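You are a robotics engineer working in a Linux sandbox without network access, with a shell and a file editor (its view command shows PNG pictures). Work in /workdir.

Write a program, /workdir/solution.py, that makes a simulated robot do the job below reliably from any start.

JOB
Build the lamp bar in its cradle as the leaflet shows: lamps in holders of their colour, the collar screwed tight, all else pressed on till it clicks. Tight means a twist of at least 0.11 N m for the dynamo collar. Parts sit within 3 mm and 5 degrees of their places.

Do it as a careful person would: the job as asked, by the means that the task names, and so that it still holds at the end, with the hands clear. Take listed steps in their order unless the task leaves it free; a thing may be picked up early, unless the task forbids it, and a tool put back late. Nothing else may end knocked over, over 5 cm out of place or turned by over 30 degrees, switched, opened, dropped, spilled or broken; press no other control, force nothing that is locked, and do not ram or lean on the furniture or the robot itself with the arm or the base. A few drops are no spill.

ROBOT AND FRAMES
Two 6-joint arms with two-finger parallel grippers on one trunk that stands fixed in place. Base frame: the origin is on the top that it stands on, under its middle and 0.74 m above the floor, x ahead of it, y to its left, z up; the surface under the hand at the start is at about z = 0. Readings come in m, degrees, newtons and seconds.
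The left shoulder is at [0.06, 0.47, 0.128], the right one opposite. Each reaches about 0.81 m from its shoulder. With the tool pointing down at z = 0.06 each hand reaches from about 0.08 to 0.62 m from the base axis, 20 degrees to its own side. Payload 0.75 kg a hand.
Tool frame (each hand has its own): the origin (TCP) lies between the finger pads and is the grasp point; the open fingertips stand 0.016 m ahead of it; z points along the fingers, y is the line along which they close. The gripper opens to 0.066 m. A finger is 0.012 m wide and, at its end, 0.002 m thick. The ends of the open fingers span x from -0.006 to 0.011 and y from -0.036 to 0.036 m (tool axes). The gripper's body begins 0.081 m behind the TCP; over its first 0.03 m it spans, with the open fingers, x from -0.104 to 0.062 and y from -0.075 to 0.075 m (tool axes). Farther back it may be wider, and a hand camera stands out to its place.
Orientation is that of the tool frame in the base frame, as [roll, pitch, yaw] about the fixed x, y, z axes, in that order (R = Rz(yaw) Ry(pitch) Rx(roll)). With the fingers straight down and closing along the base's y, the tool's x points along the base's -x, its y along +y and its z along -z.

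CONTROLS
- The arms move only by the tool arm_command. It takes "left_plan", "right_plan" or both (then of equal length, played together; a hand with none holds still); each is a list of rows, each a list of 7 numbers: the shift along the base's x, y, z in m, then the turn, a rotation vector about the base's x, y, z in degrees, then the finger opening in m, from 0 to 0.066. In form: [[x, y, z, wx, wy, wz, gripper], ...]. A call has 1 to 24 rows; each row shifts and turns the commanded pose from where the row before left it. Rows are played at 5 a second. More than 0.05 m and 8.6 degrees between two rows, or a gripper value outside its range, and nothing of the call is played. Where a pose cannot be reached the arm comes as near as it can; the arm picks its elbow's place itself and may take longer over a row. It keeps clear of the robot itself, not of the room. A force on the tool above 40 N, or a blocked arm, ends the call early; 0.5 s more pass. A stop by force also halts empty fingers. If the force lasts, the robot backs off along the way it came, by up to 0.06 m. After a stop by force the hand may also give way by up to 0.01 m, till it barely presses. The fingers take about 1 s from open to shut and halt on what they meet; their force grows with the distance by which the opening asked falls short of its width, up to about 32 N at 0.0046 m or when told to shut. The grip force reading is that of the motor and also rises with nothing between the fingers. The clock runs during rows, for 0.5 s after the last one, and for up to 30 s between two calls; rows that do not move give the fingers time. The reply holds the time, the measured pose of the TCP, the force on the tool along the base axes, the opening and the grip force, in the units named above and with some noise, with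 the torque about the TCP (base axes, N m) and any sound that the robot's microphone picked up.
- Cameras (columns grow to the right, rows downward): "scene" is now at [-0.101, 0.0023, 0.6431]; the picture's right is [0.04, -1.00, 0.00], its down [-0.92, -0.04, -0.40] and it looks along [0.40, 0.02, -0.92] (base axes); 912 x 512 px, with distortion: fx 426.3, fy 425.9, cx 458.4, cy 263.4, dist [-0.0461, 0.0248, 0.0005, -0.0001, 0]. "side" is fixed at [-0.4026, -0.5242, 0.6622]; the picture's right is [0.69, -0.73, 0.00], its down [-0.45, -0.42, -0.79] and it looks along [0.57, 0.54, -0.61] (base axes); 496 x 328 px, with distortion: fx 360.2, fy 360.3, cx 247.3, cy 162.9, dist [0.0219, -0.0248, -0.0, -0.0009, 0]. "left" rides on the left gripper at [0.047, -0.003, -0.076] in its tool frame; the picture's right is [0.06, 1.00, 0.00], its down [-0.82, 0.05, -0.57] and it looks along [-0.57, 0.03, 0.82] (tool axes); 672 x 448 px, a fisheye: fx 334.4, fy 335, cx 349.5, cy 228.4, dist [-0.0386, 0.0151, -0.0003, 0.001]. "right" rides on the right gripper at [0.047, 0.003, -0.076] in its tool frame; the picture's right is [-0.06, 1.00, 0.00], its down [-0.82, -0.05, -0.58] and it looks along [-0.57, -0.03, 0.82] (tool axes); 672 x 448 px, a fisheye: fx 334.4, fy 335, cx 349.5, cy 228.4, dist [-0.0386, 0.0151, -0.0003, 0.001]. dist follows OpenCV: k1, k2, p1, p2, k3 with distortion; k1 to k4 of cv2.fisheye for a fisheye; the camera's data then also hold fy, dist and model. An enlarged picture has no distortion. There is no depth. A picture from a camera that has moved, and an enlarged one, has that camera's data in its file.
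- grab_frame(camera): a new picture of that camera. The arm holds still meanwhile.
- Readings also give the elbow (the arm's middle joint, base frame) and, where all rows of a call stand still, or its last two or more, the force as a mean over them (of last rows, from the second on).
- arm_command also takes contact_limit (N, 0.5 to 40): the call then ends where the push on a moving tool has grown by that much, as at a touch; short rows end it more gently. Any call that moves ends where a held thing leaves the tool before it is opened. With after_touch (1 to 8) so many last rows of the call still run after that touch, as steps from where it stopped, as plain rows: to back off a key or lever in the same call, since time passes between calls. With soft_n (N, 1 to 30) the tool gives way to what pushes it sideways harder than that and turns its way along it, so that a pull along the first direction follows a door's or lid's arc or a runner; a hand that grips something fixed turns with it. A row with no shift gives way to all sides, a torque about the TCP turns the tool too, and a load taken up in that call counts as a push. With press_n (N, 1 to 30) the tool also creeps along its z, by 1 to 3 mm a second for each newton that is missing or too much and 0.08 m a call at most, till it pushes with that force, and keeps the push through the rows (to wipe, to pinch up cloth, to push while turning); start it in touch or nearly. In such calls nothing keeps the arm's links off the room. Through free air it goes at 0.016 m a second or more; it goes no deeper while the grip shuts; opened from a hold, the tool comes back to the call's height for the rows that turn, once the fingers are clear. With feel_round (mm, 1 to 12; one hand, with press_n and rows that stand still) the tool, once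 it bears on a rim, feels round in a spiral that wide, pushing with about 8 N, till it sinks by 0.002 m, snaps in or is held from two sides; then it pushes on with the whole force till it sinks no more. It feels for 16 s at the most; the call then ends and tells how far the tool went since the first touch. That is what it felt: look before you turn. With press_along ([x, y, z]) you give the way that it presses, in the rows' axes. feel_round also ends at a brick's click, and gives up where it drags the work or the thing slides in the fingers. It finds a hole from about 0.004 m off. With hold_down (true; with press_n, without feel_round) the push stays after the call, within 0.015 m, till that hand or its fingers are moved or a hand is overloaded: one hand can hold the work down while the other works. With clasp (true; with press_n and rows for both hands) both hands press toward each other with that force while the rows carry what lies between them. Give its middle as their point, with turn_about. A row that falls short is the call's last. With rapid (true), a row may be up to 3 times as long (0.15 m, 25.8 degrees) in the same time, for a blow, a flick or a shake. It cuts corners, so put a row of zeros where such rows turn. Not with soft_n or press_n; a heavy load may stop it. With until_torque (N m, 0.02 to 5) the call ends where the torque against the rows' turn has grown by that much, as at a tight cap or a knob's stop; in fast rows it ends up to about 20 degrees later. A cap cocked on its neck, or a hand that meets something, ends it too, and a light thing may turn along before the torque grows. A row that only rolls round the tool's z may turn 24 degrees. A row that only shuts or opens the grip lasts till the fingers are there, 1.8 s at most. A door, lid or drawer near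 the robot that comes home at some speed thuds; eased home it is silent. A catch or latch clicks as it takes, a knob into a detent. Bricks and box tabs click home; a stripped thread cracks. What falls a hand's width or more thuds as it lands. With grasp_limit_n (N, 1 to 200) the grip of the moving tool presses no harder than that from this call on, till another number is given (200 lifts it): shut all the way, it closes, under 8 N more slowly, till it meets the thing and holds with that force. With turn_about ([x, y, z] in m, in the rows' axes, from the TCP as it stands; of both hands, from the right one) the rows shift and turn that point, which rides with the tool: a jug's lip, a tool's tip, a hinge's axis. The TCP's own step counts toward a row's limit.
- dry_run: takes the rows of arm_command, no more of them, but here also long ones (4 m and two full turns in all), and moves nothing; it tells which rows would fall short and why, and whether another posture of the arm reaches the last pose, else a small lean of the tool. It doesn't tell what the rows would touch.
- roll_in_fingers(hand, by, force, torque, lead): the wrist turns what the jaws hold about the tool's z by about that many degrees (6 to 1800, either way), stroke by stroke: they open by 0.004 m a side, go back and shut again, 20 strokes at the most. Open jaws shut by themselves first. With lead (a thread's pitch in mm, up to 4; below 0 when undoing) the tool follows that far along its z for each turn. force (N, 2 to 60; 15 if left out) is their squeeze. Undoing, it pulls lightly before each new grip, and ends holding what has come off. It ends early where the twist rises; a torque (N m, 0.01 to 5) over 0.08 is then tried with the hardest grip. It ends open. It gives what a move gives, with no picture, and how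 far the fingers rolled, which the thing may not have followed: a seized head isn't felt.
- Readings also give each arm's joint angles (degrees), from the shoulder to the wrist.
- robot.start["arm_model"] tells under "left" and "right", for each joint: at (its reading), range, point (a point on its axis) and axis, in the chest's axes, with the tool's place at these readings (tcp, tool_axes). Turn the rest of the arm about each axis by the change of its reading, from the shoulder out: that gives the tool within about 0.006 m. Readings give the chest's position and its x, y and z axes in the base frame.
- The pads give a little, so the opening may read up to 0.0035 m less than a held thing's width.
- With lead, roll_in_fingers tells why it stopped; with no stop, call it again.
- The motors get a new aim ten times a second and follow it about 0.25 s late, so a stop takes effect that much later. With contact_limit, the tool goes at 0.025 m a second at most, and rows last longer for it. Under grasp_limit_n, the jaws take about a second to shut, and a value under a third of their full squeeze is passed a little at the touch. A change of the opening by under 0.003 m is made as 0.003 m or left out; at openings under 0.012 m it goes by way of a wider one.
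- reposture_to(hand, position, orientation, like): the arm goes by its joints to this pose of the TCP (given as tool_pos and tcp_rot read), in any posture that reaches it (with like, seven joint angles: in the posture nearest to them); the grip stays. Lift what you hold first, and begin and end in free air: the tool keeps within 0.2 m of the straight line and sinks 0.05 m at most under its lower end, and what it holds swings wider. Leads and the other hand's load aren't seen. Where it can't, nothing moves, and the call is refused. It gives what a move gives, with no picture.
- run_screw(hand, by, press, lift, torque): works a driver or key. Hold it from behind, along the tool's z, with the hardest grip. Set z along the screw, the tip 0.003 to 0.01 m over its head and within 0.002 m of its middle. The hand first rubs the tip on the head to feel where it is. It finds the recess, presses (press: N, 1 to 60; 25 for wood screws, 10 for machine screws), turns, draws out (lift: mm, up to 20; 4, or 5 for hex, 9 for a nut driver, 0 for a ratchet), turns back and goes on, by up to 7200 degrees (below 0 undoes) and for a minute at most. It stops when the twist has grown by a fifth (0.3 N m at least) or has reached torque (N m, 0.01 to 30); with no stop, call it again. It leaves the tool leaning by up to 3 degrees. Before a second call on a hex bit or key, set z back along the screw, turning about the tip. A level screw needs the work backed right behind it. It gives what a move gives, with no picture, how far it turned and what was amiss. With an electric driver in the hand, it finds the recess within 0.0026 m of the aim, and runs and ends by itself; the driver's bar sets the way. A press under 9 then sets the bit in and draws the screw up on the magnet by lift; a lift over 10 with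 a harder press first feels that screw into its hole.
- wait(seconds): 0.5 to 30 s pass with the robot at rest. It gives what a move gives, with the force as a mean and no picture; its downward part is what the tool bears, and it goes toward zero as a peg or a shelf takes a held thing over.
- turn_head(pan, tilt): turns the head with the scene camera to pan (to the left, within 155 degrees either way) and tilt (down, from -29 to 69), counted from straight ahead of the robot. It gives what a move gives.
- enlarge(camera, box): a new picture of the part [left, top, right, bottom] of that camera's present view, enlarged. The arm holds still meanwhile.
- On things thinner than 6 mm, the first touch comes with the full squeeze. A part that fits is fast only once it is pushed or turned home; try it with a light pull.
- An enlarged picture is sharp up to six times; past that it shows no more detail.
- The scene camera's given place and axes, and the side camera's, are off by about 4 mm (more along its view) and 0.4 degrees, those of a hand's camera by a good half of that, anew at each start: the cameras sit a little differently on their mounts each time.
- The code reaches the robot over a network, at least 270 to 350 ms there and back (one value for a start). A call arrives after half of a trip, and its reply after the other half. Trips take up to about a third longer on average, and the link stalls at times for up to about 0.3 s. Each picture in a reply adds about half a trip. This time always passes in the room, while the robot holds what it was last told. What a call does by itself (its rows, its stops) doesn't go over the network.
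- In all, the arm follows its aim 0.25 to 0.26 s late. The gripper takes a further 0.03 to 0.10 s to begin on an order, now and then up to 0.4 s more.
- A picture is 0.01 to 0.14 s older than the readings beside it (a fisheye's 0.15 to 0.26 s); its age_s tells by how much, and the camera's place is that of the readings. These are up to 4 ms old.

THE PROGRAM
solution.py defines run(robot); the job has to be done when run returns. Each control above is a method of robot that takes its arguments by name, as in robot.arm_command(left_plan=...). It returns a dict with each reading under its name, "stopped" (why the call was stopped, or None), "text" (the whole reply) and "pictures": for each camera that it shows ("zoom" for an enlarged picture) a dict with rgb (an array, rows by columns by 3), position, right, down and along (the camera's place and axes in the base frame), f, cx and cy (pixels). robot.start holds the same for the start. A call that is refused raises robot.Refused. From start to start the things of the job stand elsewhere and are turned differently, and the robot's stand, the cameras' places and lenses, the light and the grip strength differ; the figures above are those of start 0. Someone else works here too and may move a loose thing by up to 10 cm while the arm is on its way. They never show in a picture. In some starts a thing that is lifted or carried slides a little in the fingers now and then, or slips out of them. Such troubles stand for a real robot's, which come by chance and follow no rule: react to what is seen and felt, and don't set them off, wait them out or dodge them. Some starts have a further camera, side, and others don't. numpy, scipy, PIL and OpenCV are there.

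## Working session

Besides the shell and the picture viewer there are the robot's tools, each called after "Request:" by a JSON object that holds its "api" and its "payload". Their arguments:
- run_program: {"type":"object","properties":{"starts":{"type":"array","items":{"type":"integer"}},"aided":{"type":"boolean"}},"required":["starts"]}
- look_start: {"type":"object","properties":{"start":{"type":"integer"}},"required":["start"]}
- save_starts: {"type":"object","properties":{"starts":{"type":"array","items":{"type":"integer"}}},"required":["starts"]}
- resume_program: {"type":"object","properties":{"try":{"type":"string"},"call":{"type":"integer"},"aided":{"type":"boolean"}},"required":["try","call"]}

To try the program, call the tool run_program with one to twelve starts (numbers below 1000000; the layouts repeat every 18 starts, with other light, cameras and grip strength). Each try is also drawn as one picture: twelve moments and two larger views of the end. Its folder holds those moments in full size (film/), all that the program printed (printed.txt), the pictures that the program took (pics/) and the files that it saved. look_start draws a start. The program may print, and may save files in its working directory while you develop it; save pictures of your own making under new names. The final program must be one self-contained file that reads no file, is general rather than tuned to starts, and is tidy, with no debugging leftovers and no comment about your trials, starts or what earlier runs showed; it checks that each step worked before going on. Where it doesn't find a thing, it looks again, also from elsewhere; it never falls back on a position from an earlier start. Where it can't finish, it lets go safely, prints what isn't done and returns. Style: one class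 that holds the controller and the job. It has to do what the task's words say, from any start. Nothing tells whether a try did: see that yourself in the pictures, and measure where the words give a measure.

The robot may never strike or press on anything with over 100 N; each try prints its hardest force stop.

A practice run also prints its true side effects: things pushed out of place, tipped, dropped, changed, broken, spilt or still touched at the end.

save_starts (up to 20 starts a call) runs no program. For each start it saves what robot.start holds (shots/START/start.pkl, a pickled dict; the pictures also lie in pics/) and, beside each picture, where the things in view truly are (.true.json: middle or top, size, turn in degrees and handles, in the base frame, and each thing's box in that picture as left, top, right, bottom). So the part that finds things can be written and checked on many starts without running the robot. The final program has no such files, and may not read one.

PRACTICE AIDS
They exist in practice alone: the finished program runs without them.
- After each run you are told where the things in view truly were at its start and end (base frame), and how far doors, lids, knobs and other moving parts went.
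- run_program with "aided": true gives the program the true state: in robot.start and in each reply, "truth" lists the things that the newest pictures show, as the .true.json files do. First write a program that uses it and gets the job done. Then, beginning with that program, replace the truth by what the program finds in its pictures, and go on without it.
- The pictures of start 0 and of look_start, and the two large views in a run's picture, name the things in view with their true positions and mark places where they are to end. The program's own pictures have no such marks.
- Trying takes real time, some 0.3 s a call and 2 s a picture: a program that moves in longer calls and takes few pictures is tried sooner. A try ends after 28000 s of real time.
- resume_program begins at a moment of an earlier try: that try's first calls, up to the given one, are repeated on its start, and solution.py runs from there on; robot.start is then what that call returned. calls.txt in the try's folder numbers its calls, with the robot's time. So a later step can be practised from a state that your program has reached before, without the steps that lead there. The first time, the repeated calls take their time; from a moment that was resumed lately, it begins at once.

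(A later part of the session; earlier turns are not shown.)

```bash
cd /workdir; ls; ls runs | tail -20; wc -l dev/p*.py
```

```text
dev
dev_bak_031
pics
runs
shots
solution.py
start0
032_start5
033_start0
034_start0
035_start1
035_start2
035_start6
035_start7
036_start1
037_start1
038_start1
039_start10
039_start11
039_start8
039_start9
040_start12
040_start13
040_start14
040_start15
040_start16
040_start17
   228 dev/p1_geo.py
   210 dev/p2_shapes.py
   299 dev/p3_vision.py
   263 dev/p4_control.py
   378 dev/p5_seeing.py
   211 dev/p6_plan.py
   484 dev/p7_job.py
    11 dev/plot.py
    45 dev/prof.py
  2129 total
```

```bash
cd /workdir/dev; cat p7_job.py
```

```text
    # ------------------------------------------------------------ handling a part

    def held_pose(self):
        return self.tool(self.held.hand) @ self.held.in_hand

    def relax(self, hand):
        """Puts the motors' aim where the arm stands, so that it presses on nothing."""
        joints = self.joints(hand)
        self.drive(hand, [joints - joint_give(joints)[0]], pace=0.4)
        self.strain[hand] = 0

    def rise(self, hand, height=HOVER):
        self.line(hand, above(self.tool(hand), height))

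    def lower(self, hand, goal, heights, point=np.zeros(3), tolerance=0.9 * MM):
        """Comes down toward a pose, pausing at heights above it till a point of the tool is over its place.

        Tells whether the way was free.
        """
        for height in heights:
            for attempt in range(5):
                stage, push = above(goal, height + 1.5 * MM * (attempt == 0)), self.reply[hand + "_force"][2]
                stopped = self.line(hand, stage, pace=0.4)
                miss = self.miss(hand, stage, point)
                self.trace("lower", height / MM, miss / MM, self.reply[hand + "_force"])
                if stopped or (miss[2] < -2 * MM and self.reply[hand + "_force"][2] > max(push, 2) + 3):
                    return False
                if norm(miss[:2]) < tolerance * (1 + 0.2 * attempt) and miss[2] > -4 * MM:
                    break
        return True

    def sight(self, hand, part):
        """Where the hand's camera sees a part that is expected below it."""
        thing = PARTS[part.kind]
        spot = middle_of(thing, part.pose)
        view = self.look(hand, spot, 3 * thing.radius + 0.01)
        for other, pose in self.surroundings(without=part):
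            hide(view.free, view, other, pose, within=norm(spot - view.pose[:3, 3]) - thing.radius)
        pose, merit = self.refit(view, part.kind, part.pose, 3 * MM, 1500)
        if merit < 1.5:
            other = self.match(view, middle_of(thing, pose), part.kind)[1]
            other, other_merit = self.refit(view, part.kind, other, 2 * MM, 600)
            if other_merit > merit + 0.05:
                pose, merit = other, other_merit
        self.trace("sight", view, part.kind, pose, part.pose, merit)
        if merit < 1.0:
            self.loose.remove(part)
            raise Trouble(f"the {part.kind} is not where it was")
        return pose

    def take(self, part, pick):
        """Takes hold of a part; or, if it lies otherwise than the pick supposes, only notes how it lies."""
        hand, kind, width = pick.hand, part.kind, self.pinch_width(part.kind, pick.grasp)
        for other in SIDE.keys() - {hand}:
            self.park(other)
        self.opening[hand] = pick.opening
        self.travel(hand, self.posture(hand, above(part.pose @ pick.grasp, HOVER), pick.posture))
        before, part.pose = part.pose, self.sight(hand, part)
        shift = middle_of(PARTS[kind], part.pose) - middle_of(PARTS[kind], before)
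        if norm(shift) > 8 * MM or norm(part.pose[:3, 2] - before[:3, 2]) > 8 * DEG:
            return False
        goal = (part.pose if kind in ("blinker", "propeller") else aligned(before, part.pose)) @ pick.grasp
        heights = [0.012, 0.005] if kind == "propeller" else [0.012]
        if not self.lower(hand, goal, heights, tolerance=min(1.5 * MM, (pick.opening - width) / 5)):
            raise Trouble(f"something is in the way of the {kind}")
        self.line(hand, goal, pace=0.25)
        if norm(self.miss(hand, goal)[:2]) > 2.2 * MM > abs(self.miss(hand, goal)[2]):
            self.line(hand, goal, pace=0.25)
        self.trace("down", self.miss(hand, goal) / MM, self.reply[hand + "_force"])
        self.relax(hand)
        shut, tool = self.grip(hand, 0), self.tool(hand)
        self.trace("shut", shut / MM, self.miss(hand, goal) / MM)
        if abs(shut + 1.2 * MM - width) > 2.5 * MM:
            self.grip(hand, pick.opening)
            raise Trouble(f"the {kind} is not between the fingers as it should be")
        slip = frame((inverse(goal) @ tool)[:3, 3] * [1, 0, 1])
        self.loose.remove(part)
        self.held = SimpleNamespace(hand=hand, kind=kind, in_hand=inverse(goal @ slip) @ part.pose, width=shut,
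                                    origin=(part.pose, pick.posture))
        return True

    def check_grip(self):
        held = self.held
        if self.reply[held.hand + "_gripper_width"] < held.width / 2:
            self.held = None
            raise Trouble(f"the {held.kind} slipped out of the fingers")

    def show_pins(self):
        """Turns the held part's pins toward the head's camera and measures how they are turned about its axis."""
        held, eye = self.held, self.wide["scene"].pose[:3, 3]
        spot = self.seat(0, 200)[:3, 3] + [0.02, -0.12 * SIDE[held.hand], 0]
        poses = (frame(spot) @ turned(EZ, bearing(spot - eye)) @ turned(EY, np.arccos(unit(spot - eye)[2]))
                 @ np.array([frame(turn=35 * DEG * way) @ turned(EZ, roll * DEG)
                             for way in circle(8) for roll in range(0, 360, 30)]))
        postures = self.postures(held.hand, poses @ inverse(held.in_hand)).reshape(-1, 6)
        postures = postures[joint_room(postures) > 5 * DEG]
        postures = postures[self.clearance(held.hand, postures, 0.03, self.surroundings()) > 0.02]
        for posture in sorted(postures, key=lambda joints: norm(joints - self.joints(held.hand)))[:15:5]:
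            self.travel(held.hand, posture)
            self.check_grip()
            pose = self.held_pose()
            view = self.look("scene", pose[:3, 3], 0.06)
            roll, match = pin_roll(view, pose)
            self.trace("pins", view, held.kind, pose @ turned(EZ, roll), pose, roll / DEG, match)
            if match > 0.6:
                held.in_hand = held.in_hand @ turned(EZ, roll)
                return
        raise Trouble("the pins are not to be seen")

    def let_go(self):
        """Opens the fingers a little and lifts the hand off the part."""
        hand = self.held.hand
        self.relax(hand)
        self.grip(hand, self.held.width + 0.009)
        self.held = None
        self.rise(hand)

    def put_down(self, rest, posture):
        """Lays the held part down in a resting pose, and gives the pose in which it is left."""
        hand, tool = self.held.hand, rest @ inverse(self.held.in_hand)
        self.travel(hand, self.posture(hand, above(tool, HOVER), posture))
        self.check_grip()
        self.lower(hand, tool, [0.006], tolerance=3 * MM)
        self.push(rest, [1])
        left = shifted(rest, (self.held_pose() - rest)[:3, 3] * [1, 1, 0])
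        self.let_go()
        return left

    # ------------------------------------------------------------ fitting a part

    def locate_seat(self, view, seat, spread):
        """How far off a view shows a seat, going by the board and all that stands on it nearby."""
        bar, view = self.furniture["bar"], self.without_held(view)
        thing = self.built_up([part for part in self.fitted if norm(part.pose[:2, 3] - seat[:2, 3]) < 0.1])

        def sightings(steps):
            return [(view, inverse(view.pose) @ moved(seat, steps) @ inverse(seat) @ bar, thing)]

        steps, _, share = fit_edges(sightings, np.multiply(spread, [MM] * 3 + [DEG] * 3), (8, 6, 4, 3, 2, 2))
        self.trace("seat", view, thing, moved(seat, steps) @ inverse(seat) @ bar, seat, steps / ([MM] * 3 + [DEG] * 3), share)
        return steps[:3] * (share > 0.2)

    def measure_hold(self, seat):
        """Measures, with the hand's camera and the head's, how the held part sits in the fingers.

        Gives the shift from where the arm's readings put the seat to where it is seen.
        """
        held, thing = self.held, PARTS[self.held.kind]
        tool, pose, width = self.tool(held.hand), self.held_pose(), np.clip(2.5 * thing.radius, 0.07, 0.12)
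        close, far = [self.look(camera, middle_of(thing, pose), width, held=True) for camera in (held.hand, "scene")]
        offset = self.locate_seat(self.look(held.hand), seat, [1.2, 1.2, 1.2, 0.5, 0.5, 0.5])
        far.pose = shifted(far.pose, offset - self.locate_seat(far, seat, [0.8, 0.6, 0.2, 0.02, 0.02, 0.2]))
        far.slack = MM * tool[:3, 1]
        found = locate_held([close, far], held.kind, pose, tool)
        held.in_hand = inverse(tool) @ found
        aside = lay_on_edges([far], thing, found, doubts([1.7 * far.slack]), (5, 4, 3, 2))[0]
        self.trace("hold", close, held.kind, found, pose, (aside - found)[:3, 3] / MM)
        self.trace("hold2", far, held.kind, aside, pose, offset)
        return offset - (aside - found)[:3, 3]

    def bring(self, seat):
        """Holds the part over its seat; gives the pose that it is to have there, by this arm's readings."""
        held = self.held
        for _ in range(3):
            before = held.in_hand
            costs, places, postures = self.fits(held.kind, held.hand, inverse(before), seat, self.surroundings(), -MM)
            best = np.argmin(costs + 0.1 * norm(postures - self.joints(held.hand)))
            self.trace("bring", costs[best], postures[best] / DEG)
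            if not np.isfinite(costs[best]):
                break
            hover = above(places[best] @ inverse(before), (STAGES[held.kind][0] + 11) * MM)
            self.travel(held.hand, self.posture(held.hand, hover, postures[best]))
            self.check_grip()
            offset = self.measure_hold(seat)
            change = difference(before, held.in_hand)
            if norm(change[:3]) < 5 * MM and norm(change[3:]) < 6 * DEG:
                return shifted(places[best], offset)
        raise Trouble(f"the {held.kind} cannot be fitted as it is held")

    def bear(self, goal, force):
        """Aims the held part at a pose and pushes it straight down with a force."""
        hand, in_hand = self.held.hand, self.held.in_hand
        strain = joint_loads(hand, self.joints(hand), in_hand[:3, 3], -force * EZ) / STIFFNESS
        self.line(hand, goal @ inverse(in_hand), pace=0.15, strain=strain)
        self.trace("bear", force, self.held_pose()[2, 3] / MM, difference(goal, self.held_pose()) / ([MM] * 3 + [DEG] * 3),
                   self.reply[hand + "_force"], self.reply[hand + "_gripper_width"] / MM, self.heard)
        self.check_grip()

    def height_over(self, place):
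        return self.held_pose()[2, 3] - place[2, 3]

    def clicked(self):
        """Whether, since the last part was fitted, more has snapped in than has come undone."""
        return self.heard.count("snap") > self.heard.count("pop")

    def push(self, place, forces):
        """Pushes the held part toward its place with each force till it sinks no more, or till it clicks."""
        for force in forces:
            for _ in range(12):
                height = self.height_over(place)
                if self.clicked() or height < -5 * MM:
                    return
                self.bear(shifted(place, max(height - 4 * MM, -2 * MM) * EZ), force)
                if self.height_over(place) > height - 2 * MM:
                    break

    def enter(self, place):
        """Lowers the held part, pushing harder only while it sinks; tells whether it has found its way in."""
        held = self.held
        self.lower(held.hand, place @ inverse(held.in_hand), np.array(STAGES[held.kind]) * MM, held.in_hand[:3, 3])
        for force in 1, 4, 8:
            height = self.height_over(place)
            self.push(place, [force])
            if self.clicked() or self.height_over(place) < CATCH[held.kind] * MM:
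                return True
            if self.height_over(place) > height - 0.3 * MM:
                break
        self.relax(held.hand)
        return self.height_over(place) < CATCH[held.kind] * MM

    def ease(self, place):
        """Grips a part in its seat afresh, so that it can straighten; higher up, if the fingers have slid down it."""
        hand = self.held.hand
        self.relax(hand)
        self.grip(hand, self.held.width + 0.006)
        if self.height_over(place) < 2 * MM:
            self.rise(hand, 3.5 * MM - self.height_over(place))
        self.grip(hand, 0)
        self.trace("ease", self.reply[hand + "_gripper_width"] / MM, self.height_over(place) / MM)
        self.check_grip()

    def rock(self, place):
        """Rocks the held part each way under a hard push, going on in a way as long as that lets it sink."""
        closing = self.tool(self.held.hand)[:3, 1]
        for axis, sign in product([closing, np.cross(EZ, closing), EZ], (1, -1)):
            for _ in range(3):
                height, rocked = self.height_over(place), moved(place, np.append(np.zeros(3), sign * 3 * DEG * axis))
                self.push(rocked, [31])
                if self.height_over(place) > height - 0.4 * MM:
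                    break
                place = rocked

    def press_home(self, place):
        """Pushes ever harder, then again with an eased grip and rocking the part; tells whether it clicked."""
        forces = [7, 12, 17, 23, 29, 32]
        self.push(place, forces if self.held.kind == "propeller" else forces[:3])
        for attempt in range(2):
            if not self.clicked():
                self.ease(place)
                place = shifted(self.held_pose(), -self.height_over(place) * EZ)
                self.push(place, forces)
                if attempt == 0:
                    self.rock(place)
        return self.clicked()

    def withdraw(self, place):
        """Draws the held part back in small steps; stops, and tells so with False, if the board comes along."""
        hand, thing = self.held.hand, self.built_up(self.fitted)
        points = carry(self.furniture["bar"], np.vstack([solid.rims[:, :3] for solid in thing.solids]))
        points = points[norm(points - place[:3, 3]) < 0.11]
        self.relax(hand)
        view = self.without_held(self.look(hand))
        for _ in range(20):
            start = self.held_pose()
            if self.height_over(place) > (STAGES[self.held.kind][0] + 3) * MM:
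                break
            self.rise(hand, 5 * MM)
            before, view, step = view, self.without_held(self.look(hand)), (self.held_pose() - start)[:3, 3]
            self.trace("withdraw", self.height_over(place) / MM, step / MM, followed(before, view, points, step))
            if followed(before, view, points, step) * step[2] > 2.5 * MM:
                return False
        return True

    def pull_out(self, place):
        """Takes the held part out of its seat and tells whether it came; one that holds fast is pressed home."""
        place = shifted(place, (self.held_pose() - place)[:3, 3] * [1, 1, 0])
        for _ in range(2):
            if self.withdraw(place):
                return True
            if self.press_home(place):
                break
        return False

    def fit(self, seat):
        """Sets the held part into its seat till it clicks, or the collar onto its thread."""
        held = self.held
        if held.kind == "dynamo":
            self.show_pins()
        for along, across in SEARCH:
            place = self.bring(seat)
            sight = unit((place[:3, 3] - self.camera_now(held.hand).pose[:3, 3]) * [1, 1, 0])
            trial = shifted(place, (along * sight + across * np.cross(EZ, sight)) * MM)
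            self.trace("try", along, across, sight)
            if (self.enter(trial) and (held.kind == "collar" or self.press_home(trial))) or not self.pull_out(trial):
                self.trace("seated", difference(place, self.held_pose()) / ([MM] * 3 + [DEG] * 3), self.heard)
                return
            self.rise(held.hand, 0.008)
            self.check_grip()
            if not self.board_is_level():
                raise Trouble("the board has come up in its cradle")
        raise Trouble(f"the {held.kind} does not go into its seat")

    def roll_collar(self, hand, seat, by):
        """Takes the collar afresh from above and rolls it; tells how many degrees, and whether it got tight."""
        over = self.posture(hand, leaning(seat[:3, 3] + 0.075 * EZ, 0, 0, 0), self.PARKED)
        self.opening[hand] = 0.056
        self.travel(hand, np.append(over[:5], -SIDE[hand] * np.sign(by) * 150 * DEG))
        goal = leaning(seat[:3, 3] + 0.046 * EZ, bearing(self.tool(hand)[:3, 0]), 0, 0)
        self.lower(hand, goal, [0.016, 0], tolerance=1.5 * MM)
        self.relax(hand)
        reply = self.call("roll_in_fingers", hand=hand, by=by, force=15, torque=COLLAR_TORQUE,
                          lead=COLLAR_PITCH * int(np.sign(by)))
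        self.trace("rolled", reply["fingers rolled"], reply["stopped"], self.tool(hand)[:3, 3] / MM, self.heard)
        self.aim[hand] = self.joints(hand) - joint_give(self.joints(hand))[0]
        self.opening[hand], tool = FULLY_OPEN, self.tool(hand)
        self.line(hand, shifted(tool, seat[:3, 3] + 0.075 * EZ - tool[:3, 3]))
        return reply["fingers rolled"], "twist" in str(reply["stopped"])

    def screw_tight(self, hand, seat):
        """Screws the collar down till it holds the torque at once; if that comes too soon, it is backed off."""
        total = 0
        for _ in range(14):
            rolled, tight = self.roll_collar(hand, seat, 1440)
            total += rolled
            if tight and rolled < 30:
                self.park(hand)
                if total > 0.75 * COLLAR_THREAD or self.look_in_seat("collar", seat)[0][2, 3] < seat[2, 3] + 3 * MM:
                    return
                total = max(total + self.roll_collar(hand, seat, -400)[0], 0)
        raise Trouble("the collar does not get tight")

    # ------------------------------------------------------------ the job

    def set_aside(self):
        """Puts the held part down on a free spot, as nearly at rest as its hold allows."""
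        held, things = self.held, self.surroundings()
        pick = SimpleNamespace(cost=0, hand=held.hand, grasp=inverse(held.in_hand))
        spots = self.free_spots(held.hand, things)
        for tilt in np.array([0] * (held.kind in STANDING) + [90, 65, 115, 40, 20]) * DEG:
            options = self.put_downs(held.kind, pick, spots, tilt, things)
            if options:
                best = min(options, key=lambda option: option.cost + self.restlessness * self.chance.random())
                return self.put_down(best.rest, best.rest_posture)
        rest = leaning(spots[0], bearing(SHOULDER[held.hand] - spots[0]), 0, 0) @ held.in_hand
        return self.put_down(shifted(rest, -carry(rest, PARTS[held.kind].hull)[:, 2].min() * EZ), self.PARKED)

    def recover(self):
        """Gets back to empty hands and parked arms."""
        for hand in SIDE:
            if self.tool(hand)[2, 3] < 0.13:
                with suppress(Trouble):
                    self.relax(hand)
                    self.rise(hand)
        for attempt in range(5):
            with suppress(Trouble):
                if self.held:
                    self.check_grip()
                    if attempt == 2:
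                        self.put_down(*self.held.origin)
                    else:
                        self.set_aside()
        for hand in SIDE:
            try:
                self.park(hand)
            except Trouble:
                with suppress(Trouble):
                    self.rise(hand, 0.12)
                self.follow(hand, [self.PARKED])

    def start_over(self, kind, seat, trouble):
        """After a trouble: empties the hands and looks at everything again, also into the seat."""
        print(f"{kind}: {trouble}")
        self.restlessness += 0.3
        if self.clicked():
            self.leave_fitted(kind, seat)
        self.recover()
        if self.held:
            raise Trouble(f"the {kind} cannot be put down")
        self.map_workplace()
        if not self.board_is_level():
            raise Trouble("the board has come out of its place in the cradle")
        pose, merit = self.look_in_seat(kind, seat)
        self.loose = [part for part in self.loose if norm(part.pose[:2, 3] - seat[:2, 3]) > 6 * MM]
        if merit > 1.25 and not self.is_fitted(seat):
            self.loose.append(Part(kind, pose, merit, shows=0))
        self.survey()

    def is_fitted(self, seat):
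        return any(np.allclose(part.pose, seat) for part in self.fitted)

    def leave_fitted(self, kind, seat):
        self.fitted.append(Part(kind, seat))
        self.heard = ""
        if self.held:
            self.let_go()

    def handle(self, part, pick, seat):
        """Carries out a plan: takes a part, and either fits it or puts it down in a better place."""
        self.trace("==", part.kind, part.pose[:3, 3] / MM, pick.hand, pick.cost, "lean", round(np.arccos(np.clip(-pick.grasp[2, 2], -1, 1)) / DEG),
                   "cam", ["side", "top"][int(pick.grasp[2, 0] > 0)], round((pick.opening - self.pinch_width(part.kind, pick.grasp)) / MM),
                   "endwise" * int(abs(pick.grasp[2, 1]) > 0.7), pick.rest is not None and pick.rest[:3, 3] / MM)
        part.failures += 1
        if not self.take(part, pick):
            part.failures -= 0.7
            return
        if norm(part.pose[:2, 3] - seat[:2, 3]) > 4 * MM or self.pull_out(aligned(part.pose, seat)):
            self.rise(pick.hand)
            self.check_grip()
            if pick.rest is not None:
                self.loose.append(Part(part.kind, self.put_down(pick.rest, pick.rest_posture)))
                return
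            self.fit(seat)
        self.leave_fitted(part.kind, seat)

    def install(self, kind, seat):
        """Fits a part of a kind in a seat, beginning anew when something goes wrong."""
        self.restlessness = 0
        for _ in range(16):
            if not self.loose_parts(kind):
                self.search(kind)
            try:
                part, pick = self.choose(kind, seat)
                self.handle(part, pick, seat)
            except (Trouble, ValueError) as trouble:
                self.start_over(kind, seat, trouble)
            if self.is_fitted(seat):
                break
        else:
            raise Trouble(f"the {kind} could not be fitted")
        if kind == "collar":
            self.screw_tight(pick.hand, seat)

    def clear_the_way(self):
        """Moves parts away from the bar that would be hard to take once the earlier ones stand on it."""
        bar, seats = self.furniture["bar"], {kind: self.seat(y, z) for step in STEPS for kind, y, z in step}
        for part in sorted(self.loose, key=lambda part: norm(part.pose[:3, 3] - bar[:3, 3])):
            if part not in self.loose or part.kind == "dynamo" or abs((inverse(bar) @ part.pose)[0, 3]) > 0.12:
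                continue
            later = self.fixtures() + [(LEAFLET, self.leaflet)] + self.yet_to_come(part.kind)
            picks = self.picks(part.kind, part.pose, later, to_fit=False)
            overhung = part.kind == "cap" and norm(part.pose[:2, 3] - bar[:2, 3]) < PARTS["propeller"].radius + 0.03
            if overhung or len(picks) < 6 or picks[0].cost > 2.2:
                try:
                    pick = self.plan_move(part.kind, part.pose, seats[part.kind], self.surroundings(without=part))
                    if pick:
                        self.handle(part, pick, seats[part.kind])
                except Trouble as trouble:
                    self.start_over(part.kind, seats[part.kind], trouble)

    def prepare(self):
        """Gets the arms out of the way, finds everything and calibrates the arms."""
        for hand in SIDE:
            self.follow(hand, [self.PARKED])
        for pan, tilt in (0, 63), (0, 54), (20, 63), (-20, 63):
            if not self.furniture:
                self.call("turn_head", pan=pan, tilt=tilt)
                with suppress(Trouble):
                    self.map_workplace()
        if not self.furniture:
            raise Trouble("the bar is not to be seen")
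        self.survey()
        for hand in SIDE:
            self.calibrate_arm(hand)
        self.clear_the_way()

    def build(self):
        todo = [place for step in STEPS for place in step]
        try:
            self.prepare()
            while todo:
                self.install(todo[0][0], self.seat(*todo[0][1:]))
                todo.pop(0)
        except Trouble as trouble:
            print(f"Stopping: {trouble}")
        if self.furniture:
            self.recover()
        print("Not done: " + ", ".join(kind for kind, _, _ in todo) if todo else "The lamp bar is built.")

    def trace(self, *args):
        pass


def run(robot):
    LampBarBuilder(robot).build()
```

```bash
cd /workdir/dev; cat p4_control.py; cat exp.py
```

```text
# ---------------------------------------------------------------- the controller and the job

# Where a hand looks from to calibrate its arm: a place beside the bar (for the left hand), then in degrees
# the heading that it leans toward (counted from its shoulder's), how far it leans, and its roll.
CALIBRATION_POSES = [(0.0, 0.14, 0.15, 0, 10, 0), (0.0, -0.06, 0.11, 0, 40, 0), (0.02, 0.08, 0.11, 70, 40, 20),
                     (0.06, 0.04, 0.12, 30, 20, 150), (0.07, 0.14, 0.11, -70, 40, -10),
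                     (0.06, 0.18, 0.20, -20, 35, -150), (0.08, 0.15, 0.12, 140, 20, -70)]
# Where the left hand looks from in search of a part; the right one does so from across.
LOOKOUTS = [(0.2, 0.1), (0.3, 0.33), (0.08, 0.2), (0.4, 0.1), (0.45, 0.4), (-0.03, 0.17)]
HOVER = 0.035
# The collar: the torque asked (N m), its thread's pitch (mm) and its thread's length (degrees).
COLLAR_TORQUE, COLLAR_PITCH, COLLAR_THREAD = 0.19, 2, 1080


class Trouble(Exception):
    """A step did not work out."""


@dataclass(eq=False)
class Part:
    """A part as last seen: how well it was recognised, how well its colours show, and how often it gave trouble."""
    kind: str
    pose: np.ndarray
    merit: float = 1.5
    shows: float = 0.6
    failures: int = 0


class LampBarBuilder:
    PARKED = np.array([5, -15, 95, 0, 90, 0]) * DEG
    # Expected errors of an arm: its joints' zeros, its foot's pose and its camera's pose on the hand.
    ARM_SPREAD = np.array([2 * DEG] * 6 + [6 * MM, 6 * MM, 3 * MM] + [0.5 * DEG] * 3
                          + [2.2 * MM, 2.2 * MM, 3.5 * MM] + [0.25 * DEG] * 3)

    def __init__(self, robot):
        self.robot, self.reply = robot, robot.start
        self.wide = {name: make_view(robot.start["pictures"][name]) for name in ("scene", *SIDE)}
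        self.mount = {hand: inverse(self.read_pose(hand)) @ self.wide[hand].read for hand in SIDE}
        self.aim = {hand: self.joints(hand) - joint_give(self.joints(hand))[0] for hand in SIDE}
        self.opening, self.strain = dict.fromkeys(SIDE, FULLY_OPEN), dict.fromkeys(SIDE, 0)
        self.errors = {hand: np.zeros(18) for hand in SIDE}
        self.fixes = {hand: [] for hand in SIDE}
        self.scene_error, self.table_hue = np.eye(4), {}
        self.furniture, self.leaflet = {}, None
        self.loose, self.fitted, self.held, self.heard = [], [], None, ""
        self.chance, self.restlessness = np.random.default_rng(0), 0

    # ------------------------------------------------------------ moving

    def call(self, control, **arguments):
        try:
            reply = getattr(self.robot, control)(**arguments)
        except self.robot.Refused as refusal:
            raise Trouble(f"{control} was refused: {refusal}") from refusal
        self.heard += reply["text"].partition("heard:")[2].split("\n")[0]
        if "left_tool_pos" in reply:
            self.reply = reply
        return reply

    def joints(self, hand):
        return np.delete(self.reply[hand + "_joint angles"], 2) * DEG

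    def read_pose(self, hand):
        turn = Rotation.from_euler("xyz", self.reply[hand + "_tcp_rot"], degrees=True)
        return frame(self.reply[hand + "_tool_pos"], turn.as_rotvec())

    @staticmethod
    def foot(hand, errors):
        return frame(SHOULDER[hand]) @ nudge(errors[6:12]) @ frame(-SHOULDER[hand])

    def true_pose(self, hand, joints, errors=None):
        """Where the tool truly is at these joint readings."""
        errors = self.errors[hand] if errors is None else errors
        return self.foot(hand, errors) @ tool_pose(hand, joints + errors[:6])

    def postures(self, hand, tool):
        """The joint readings (... x 2 x 6) at which the tool truly has these poses."""
        return solve_arm(hand, inverse(self.foot(hand, self.errors[hand])) @ tool) - self.errors[hand][:6]

    def posture(self, hand, tool, like=None):
        """Of the postures for a tool pose, the one nearest to the given or the present one."""
        like = self.joints(hand) if like is None else like
        options = self.postures(hand, tool)
        if np.isnan(options).any():
            raise Trouble("a pose is out of reach")
        options = like + (options - like + np.pi) % (2 * np.pi) - np.pi
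        return options[np.argmin(norm(options - like))]

    def tool(self, hand):
        """Where the tool truly is now."""
        joints = self.joints(hand)
        return self.true_pose(hand, joints) @ inverse(tool_pose(hand, joints)) @ self.read_pose(hand)

    def play(self, hand, rows):
        rows = np.reshape(rows, (-1, 6))
        plan = np.column_stack([rows[:, :3], rows[:, 3:] / DEG, np.full(len(rows), self.opening[hand])]).tolist()
        for first in range(0, len(plan), 24):
            if self.call("arm_command", **{hand + "_plan": plan[first:first + 24]})["stopped"]:
                break
        return self.reply["stopped"]

    def drive(self, hand, aims, pace=1.0):
        """Takes the motors' aim through joint angles; rows cannot lead through a straight wrist, so that is skipped."""
        aims = [self.aim[hand], *aims]
        fine = np.vstack([np.linspace(a, b, 40, endpoint=False) for a, b in zip(aims, aims[1:])] + aims[-1:])
        self.aim[hand] = aims[-1]
        bent = np.union1d(np.flatnonzero(abs(fine[:, 4]) > 7 * DEG), [0, len(fine) - 1])
        start = 0
        for before, after in zip(bent, bent[1:]):
            if fine[before, 4] * fine[after, 4] < 0:
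                if self.glide(hand, fine[start:before + 1], pace):
                    return self.reply["stopped"]
                start = after if self.reposture(hand, fine[after]) else before
                if self.reply["stopped"]:
                    return self.reply["stopped"]
        return self.glide(hand, fine[start:], pace)

    def reposture(self, hand, joints):
        """Has the arm go to a posture by its joints; tells whether it agreed to."""
        pose, like = tool_pose(hand, joints), np.insert(joints / DEG, 2, 0).tolist()
        angles = Rotation.from_matrix(pose[:3, :3]).as_euler("xyz", degrees=True).tolist()
        with suppress(Trouble):
            self.call("reposture_to", hand=hand, position=pose[:3, 3].tolist(), orientation=angles, like=like)
            return True
        return False

    def glide(self, hand, path, pace):
        """Plays a dense path of joint angles in rows that use the given share of what a row may do."""
        path = np.vstack([path[0], path])
        poses = tool_pose(hand, path)
        steps = difference(poses[:-1], poses[1:])
        effort = np.max([norm(steps[:, :3]) / 0.042, norm(steps[:, 3:]) / (7.8 * DEG),
                         abs(np.diff(path, axis=0)).max(1) / (10 * DEG)], 0) + 1e-9
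        effort = np.append(0, np.cumsum(effort))
        marks = np.linspace(0, effort[-1], int(effort[-1] / pace) + 2)
        poses = tool_pose(hand, np.stack([np.interp(marks, effort, column) for column in path.T], -1))
        return self.play(hand, np.vstack([difference(poses[:-1], poses[1:]), np.zeros((int(2 * pace), 6))]))

    def follow(self, hand, postures, pace=1.0, strain=0):
        """Moves through postures, leading each joint by its sag, its friction and at the end a strain.

        Without strain the arm is taken to be free, so its place at the end tells anew where the aim lies.
        """
        before = self.joints(hand)
        sag, stick = joint_give(before)
        lead, aims = np.clip(self.aim[hand] - self.strain[hand] - (before - sag), -stick, stick), []
        for joints, share in zip(postures, np.arange(1, len(postures) + 1) / len(postures)):
            sag, stick = joint_give(joints)
            lead = np.clip(lead + 6 * (joints - before), -stick, stick)
            aims.append(joints - sag + lead + share * strain + (1 - share) * self.strain[hand])
            before = joints
        stopped, self.strain[hand] = self.drive(hand, aims, pace), strain
        if stopped or not np.any(strain):
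            off = self.joints(hand) - postures[-1]
            self.aim[hand] = self.aim[hand] - strain + off - 0.4 * np.clip(off, -0.25 * DEG, 0.25 * DEG)
            self.strain[hand] = 0
        return stopped

    def line(self, hand, goal, pace=0.6, strain=0):
        """Moves the tool straight to a pose."""
        start, joints = self.tool(hand), self.joints(hand)
        step, postures = difference(start, goal), [self.posture(hand, start)]
        count = int(max(norm(step[:3]) / 0.015, norm(step[3:]) / (8 * DEG))) + 1
        for share in np.arange(1, count + 1) / count:
            postures.append(self.posture(hand, moved(start, share * step), postures[-1]))
        return self.follow(hand, np.array(postures[1:]) + joints - postures[0], pace, strain)

    def miss(self, hand, goal, point=np.zeros(3)):
        """From where a point of the tool is to where it should be."""
        return (carry(goal, point[None]) - carry(self.tool(hand), point[None]))[0]

    def grip(self, hand, opening):
        self.opening[hand] = float(np.clip(opening, 0, FULLY_OPEN))
        self.play(hand, np.zeros(6))
        return self.reply[hand + "_gripper_width"]

    # ------------------------------------------------------------ keeping clear

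    def surroundings(self, without=None):
        """Everything that stands about, as (shape, pose)."""
        return (self.fixtures() + [(LEAFLET, self.leaflet)]
                + [(PARTS[part.kind], part.pose) for part in self.loose + self.fitted if part is not without]
                + self.robot_body())

    def gaps(self, points, things):
        """How far points are from the table, what borders it and the things, up to a few centimetres."""
        inside = carry(inverse(self.furniture["bar"]), points)
        aside = np.where(points[..., 2] < NEIGHBOUR_HEIGHT, abs(inside[..., 1]), inside[..., 1])
        gaps = np.min([points[..., 2], TABLE[0, 0] - inside[..., 0], TABLE[0, 1] + 0.01 - aside], 0)
        for thing, pose in things:
            corners = carry(pose, thing.hull)
            low, high = corners.min(0) - 0.03, corners.max(0) + 0.03
            near = (points[..., 2] < high[2]) & (points[..., 0] > low[0]) & (points[..., 0] < high[0])
            near &= (points[..., 1] > low[1]) & (points[..., 1] < high[1])
            if near.any():
                gaps[near] = np.minimum(gaps[near], thing.gap((points[near] - pose[:3, 3]) @ pose[:3, :3]))
        return gaps

    def clearance(self, hand, postures, opening, things, load=None):
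        """For each posture, the least room that the arm has to spare; its bulkier parts need more."""
        points = hand_points(round(opening, 3))
        needs = 9 * MM * ramp(-points[:, 2], 0, 0.08)
        if load is not None:
            points, needs = np.vstack([points, load]), np.append(needs, np.zeros(len(load)))
        joints = postures + self.errors[hand][:6]
        elbow, wrist, tool = arm_links(hand, joints)
        forearm = elbow[:, None] + (wrist - elbow)[:, None] * np.linspace(0, 1, 8)[:, None]
        arm = np.concatenate([carry(tool, points), forearm, upper_arm_corners(hand, joints)], 1)
        gaps = self.gaps(carry(self.foot(hand, self.errors[hand]), arm), things)
        return (gaps - np.append(needs, np.full(10, 0.028))).min(1)

    def route(self, hand, start, goal, opening, load=None):
        """Postures that lead from one to another with room to spare, or else barely clear; or None."""
        def raised(joints, rise):
            tool, postures = self.true_pose(hand, joints), [joints]
            for height in np.arange(0.02, rise + MM, 0.02):
                postures.append(self.posture(hand, shifted(tool, height * EZ), postures[-1]))
            return postures

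        things, tightest, best = self.surroundings(), -3 * MM, None
        ends = self.clearance(hand, np.array([start, goal]), opening, things, load)
        detours = [([], [0.5]), ([1, 2], [0.5]), (range(6), [0.5]), ([1, 2], [0, 1]), (range(1, 6), [0, 1])]
        for (homeward, shares), rise in product(detours, [0, 0.04, 0.08, 0.14, 0.2]):
            try:
                up, down = raised(start, rise), raised(goal, rise)[::-1]
            except Trouble:
                continue
            between = up[-1] + np.outer(shares, down[0] - up[-1])
            corners = up + list(np.where(np.isin(range(6), homeward), self.PARKED, between)) + down
            path = np.vstack([np.linspace(a, b, int(abs(b - a).max() / (3 * DEG)) + 1, endpoint=False)
                              for a, b in zip(corners, corners[1:])] + [goal])
            if joint_room(path).min() < min(0, joint_room(start)):
                continue
            away = norm(self.true_pose(hand, path)[:, None, :3, 3] - self.true_pose(hand, path[[0, -1]])[:, :3, 3])
            wanted = np.minimum(0.02, (ends - 2 * MM + 0.2 * away).min(1))
            room = self.clearance(hand, path, opening, things, load)
            if (room > wanted).all():
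                return corners[1:]
            spare = (room - np.minimum(wanted, wanted / 4)).min()
            if spare > tightest:
                tightest, best = spare, corners[1:]
        return best

    def travel(self, hand, goal):
        """Takes an arm to a posture by a clear way."""
        held = self.held
        load = carry(held.in_hand, PARTS[held.kind].cloud) if held and held.hand == hand else None
        width = max(self.opening[hand], self.reply[hand + "_gripper_width"])
        for _ in range(4):
            path = self.route(hand, self.joints(hand), goal, width, load)
            if path is None:
                raise Trouble("no clear way for the arm")
            if self.follow(hand, path):
                raise Trouble(self.reply["stopped"])
            off = difference(self.true_pose(hand, goal), self.tool(hand))
            if norm(off[:3]) < 0.015 and norm(off[3:]) < 4 * DEG and abs(self.joints(hand) - goal).max() < 25 * DEG:
                return
        raise Trouble("the arm does not get there")

    def park(self, hand):
        if abs(self.joints(hand) - self.PARKED).max() > 4 * DEG:
            self.travel(hand, self.PARKED)

import sys,time,pickle,os
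from core import *
np.set_printoptions(precision=2, suppress=True, linewidth=170)
KEYS='errors fixes scene_error table_hue furniture leaflet loose fitted held aim opening mount'.split()
def tilt_of(pose): return np.arctan2(norm(pose[:2, 2]), pose[2, 2])
def dump(b,f):
    pickle.dump({k:getattr(b,k) for k in KEYS},open(f,'wb'))
def restore(b,f):
    for k,v in pickle.load(open(f,'rb')).items(): setattr(b,k,v)
def begin(robot,f=None):
    b=LampBarBuilder(robot)
    for h in SIDE: b.follow(h,[b.PARKED])
    b.call('turn_head',pan=0,tilt=63)
    if f:
        aim=b.aim; restore(b,f); b.aim=aim; b.look('scene')
    return b
def say(b,h,tag=''):
    r=b.reply; T=b.tool(h)
    print(tag,'t',r['clock'],'p',T[:3,3]*1000,'F',r[h+'_force'],'w',r[h+'_gripper_width'],r['stopped'],flush=True)
def extra(r): return ' | '.join(l for l in r['text'].split('\n') if not l.startswith(('left_','right_','chest','head','clock')))
class Counter:
    """Counts the calls, so that a checkpoint knows its call number."""
    def __init__(s,robot,n=0): s.r=robot; s.n=n; s.start=robot.start; s.Refused=robot.Refused; s.log=open('log.pkl','wb'); s.note=lambda:None
    def __getattr__(s,k):
        f=getattr(s.r,k)
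        def g(**a):
            s.n+=1; r=f(**a)
            pickle.dump((s.n,k,a,{x:y for x,y in r.items() if x not in('pictures','text')},extra(r),s.note()),s.log); s.log.flush()
            return r
        return g
def slim(v):
    if hasattr(v,'maps'): v.maps=None
def checkpoint(b,name,**more):
    d={k:v for k,v in b.__dict__.items() if k not in('robot','prepare')}
    d['wide']={k:SimpleNamespace(**{a:x for a,x in vars(v).items() if a not in('maps','soft','smooth')}) for k,v in d['wide'].items()}
    pickle.dump((b.robot.n,d,more),open(name+'.ck','wb')); print('CHECKPOINT',name,b.robot.n,flush=True)
def watch(b): b.robot.note=lambda:({h:b.aim[h].copy() for h in SIDE},{h:np.array(b.strain[h]) for h in SIDE},b.held and b.held.kind)
def resume(robot,f):
    n,d,more=pickle.load(open('/workdir/runs/'+f+'.ck','rb'))
    b=LampBarBuilder.__new__(LampBarBuilder); b.__dict__.update(d); b.robot=Counter(robot,n); b.__dict__.setdefault('strain',dict.fromkeys(SIDE,0)); watch(b)
    for p in b.loose: p.__dict__.setdefault('failures',0)
    return b,SimpleNamespace(**more)
def near(b,kind,xy): return min((p for p in b.loose if p.kind==kind),key=lambda p:norm(p.pose[:2,3]*1000-xy))
def draw(v,thing,pose,im=None,col=(255,0,255),r=12):
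    im=v.rgb.copy() if im is None else im
    P,_,_=outline(thing,(inverse(pose)@v.pose)[:3,3])
    for u in pixels(v,carry(pose,P)): cv2.circle(im,tuple(int(a*16) for a in np.clip(u,-9,2000)),r,col,-1,cv2.LINE_AA,4)
    return im
SHOTS=[]
def shot(im,f='m.png',n=3,w=520):
    SHOTS.append(cv2.resize(im,(w,w*2//3),interpolation=cv2.INTER_AREA)); H,W=SHOTS[0].shape[:2]
    o=np.zeros((H*((len(SHOTS)+n-1)//n),W*n,3),np.uint8)
    for k,i in enumerate(SHOTS): o[k//n*H:k//n*H+H,k%n*W:k%n*W+W]=i
    cv2.imwrite(f,o[...,::-1])
def six(a,b):
    d=difference(a,b); return np.append(d[:3]*1000,d[3:]/DEG)
def keep(v,name,**more):
    pickle.dump((SimpleNamespace(**{k:x for k,x in v.__dict__.items() if k not in('maps','smooth')}),more),open(name+'.view','wb'))
def stash(self,tag,v,*a):
    d={k:x for k,x in v.__dict__.items() if k not in('maps','smooth','soft','rgb','free')}; os.makedirs('v',exist_ok=True)
    pickle.dump((d,cv2.imencode('.png',v.rgb)[1],cv2.imencode('.png',np.uint8(v.free))[1],self.table_hue[v.camera],dict(self.furniture,n=self.robot.n),[x for x in a if not hasattr(x,'solids')]),open(f'v/{len(TILES):03d}_{tag}.pkl','wb'))
def unstash(f):
    d,rgb,free,hue,fur,a=pickle.load(open(f,'rb')); v=SimpleNamespace(**d); v.rgb=cv2.imdecode(rgb,-1); v.free=np.float32(cv2.imdecode(free,-1))
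    v.smooth=cv2.GaussianBlur(v.rgb.astype(np.float32),(0,0),0.8); v.maps=colour_maps(v,hue,v.grain); v.soft=cv2.GaussianBlur(v.smooth,(0,0),0.3*v.grain)
    if v.grain>5: v.smooth=cv2.GaussianBlur(v.smooth,(0,0),0.6*v.blur)
    b=LampBarBuilder.__new__(LampBarBuilder); b.n=fur.pop('n',0); b.furniture=fur; return b,v,a
def trace(self,tag,*a):
    if a and hasattr(a[0],'rgb'): stash(self,tag,*a)
    if tag=='seat':
        v,th,pose,seat=a[:4]; im=draw(v,th,pose,r=8); u=pixels(v,seat[:3,3]); im=cv2.getRectSubPix(im,(260,260),tuple(map(float,np.clip(u,130,np.array(v.rgb.shape[1::-1])-130))))
        tile(im,f'{len(TILES)} {tag}'); print(f'  #{len(TILES)-1}',tag,*[np.round(x,2) for x in a[4:]],flush=True)
    elif a and hasattr(a[0],'rgb'):
        v,k,pose,prior=a[:4]; th=PARTS[k]; im=draw(v,th,pose,r=int(10+v.grain)); u=pixels(v,(pose@[*th.middle,1])[:3])
        r=int(v.grain*1000*min(1.5*norm(th.hull-th.middle).max(),0.06))+5; im=cv2.getRectSubPix(im,(2*r,2*r),tuple(map(float,np.clip(u,0,v.rgb.shape[1::-1]))))
        tile(im,f'{len(TILES)} {tag}')
        if tag!='hold2': print(f'  #{len(TILES)-1}',tag,v.camera,k,six(prior@frame(th.middle),pose@frame(th.middle)).round(1),*[np.round(x,2) for x in a[4:]],flush=True)
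    else: print(' ',round(self.reply['clock']),tag,*[np.round(x,3 if np.ndim(x)==0 else 1) if isinstance(x,(float,np.ndarray,list)) else x for x in a],flush=True)
TILES=[]
def tile(im,txt='',n=6,w=260):
    im=cv2.resize(im,(w,w),interpolation=cv2.INTER_AREA); cv2.putText(im,txt,(2,14),0,0.5,(255,255,0)); TILES.append(im)
    k0=(len(TILES)-1)//36*36; T=TILES[k0:]; o=np.zeros((w*((len(T)+n-1)//n),w*n,3),np.uint8)
    for k,i in enumerate(T): o[k//n*w:k//n*w+w,k%n*w:k%n*w+w]=i
    cv2.imwrite(f't{k0//36}.png',o[...,::-1])
LampBarBuilder.trace=trace
def push(b,place,Fs):
    for F in Fs:
        z=(b.tool(b.held.hand)@b.held.in_hand)[2,3]-place[2,3]
        if b.bear(shifted(place,max(z-3*MM,0)*EZ),F): return True
def peek(b,cam,p,w=0.1):
    v=b.look(cam,p,w); H,W=v.rgb.shape[:2]; tile(v.rgb[:,(W-H)//2:(W+H)//2],cam); return v

class Dev(LampBarBuilder):
    def install(self,kind,seat):
        if getattr(self,'skip',0): self.skip-=1; return
        checkpoint(self,'s%02d'%len(self.fitted)); print('  cpu %.0f'%time.process_time()); return super().install(kind,seat)
    def start_over(self,kind,seat,trouble):
        import traceback
        if not isinstance(trouble,Trouble): print(''.join(traceback.format_exception(trouble))[-700:])
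        return super().start_over(kind,seat,trouble)
def whole(robot):
    import io,contextlib
    f=open('trace.txt','w',buffering=1)
    try:
        with contextlib.redirect_stdout(f):
            if robot.start['clock']>0:
                b,m=resume(robot,open('/workdir/dev/from.txt').read().strip()); b.__class__=Dev; b.prepare=lambda:None
                b.skip=len(b.fitted); b.build()
            else:
                b=Dev(Counter(robot)); watch(b); b.build()
    finally:
        f.close(); L=open('trace.txt').read().split('\n')
        print('\n'.join(l for l in L if l and not l.startswith((' ','CHECK')))[-900:]); print('tries',sum(' try ' in l for l in L),'picks',sum(' == ' in l for l in L))
```

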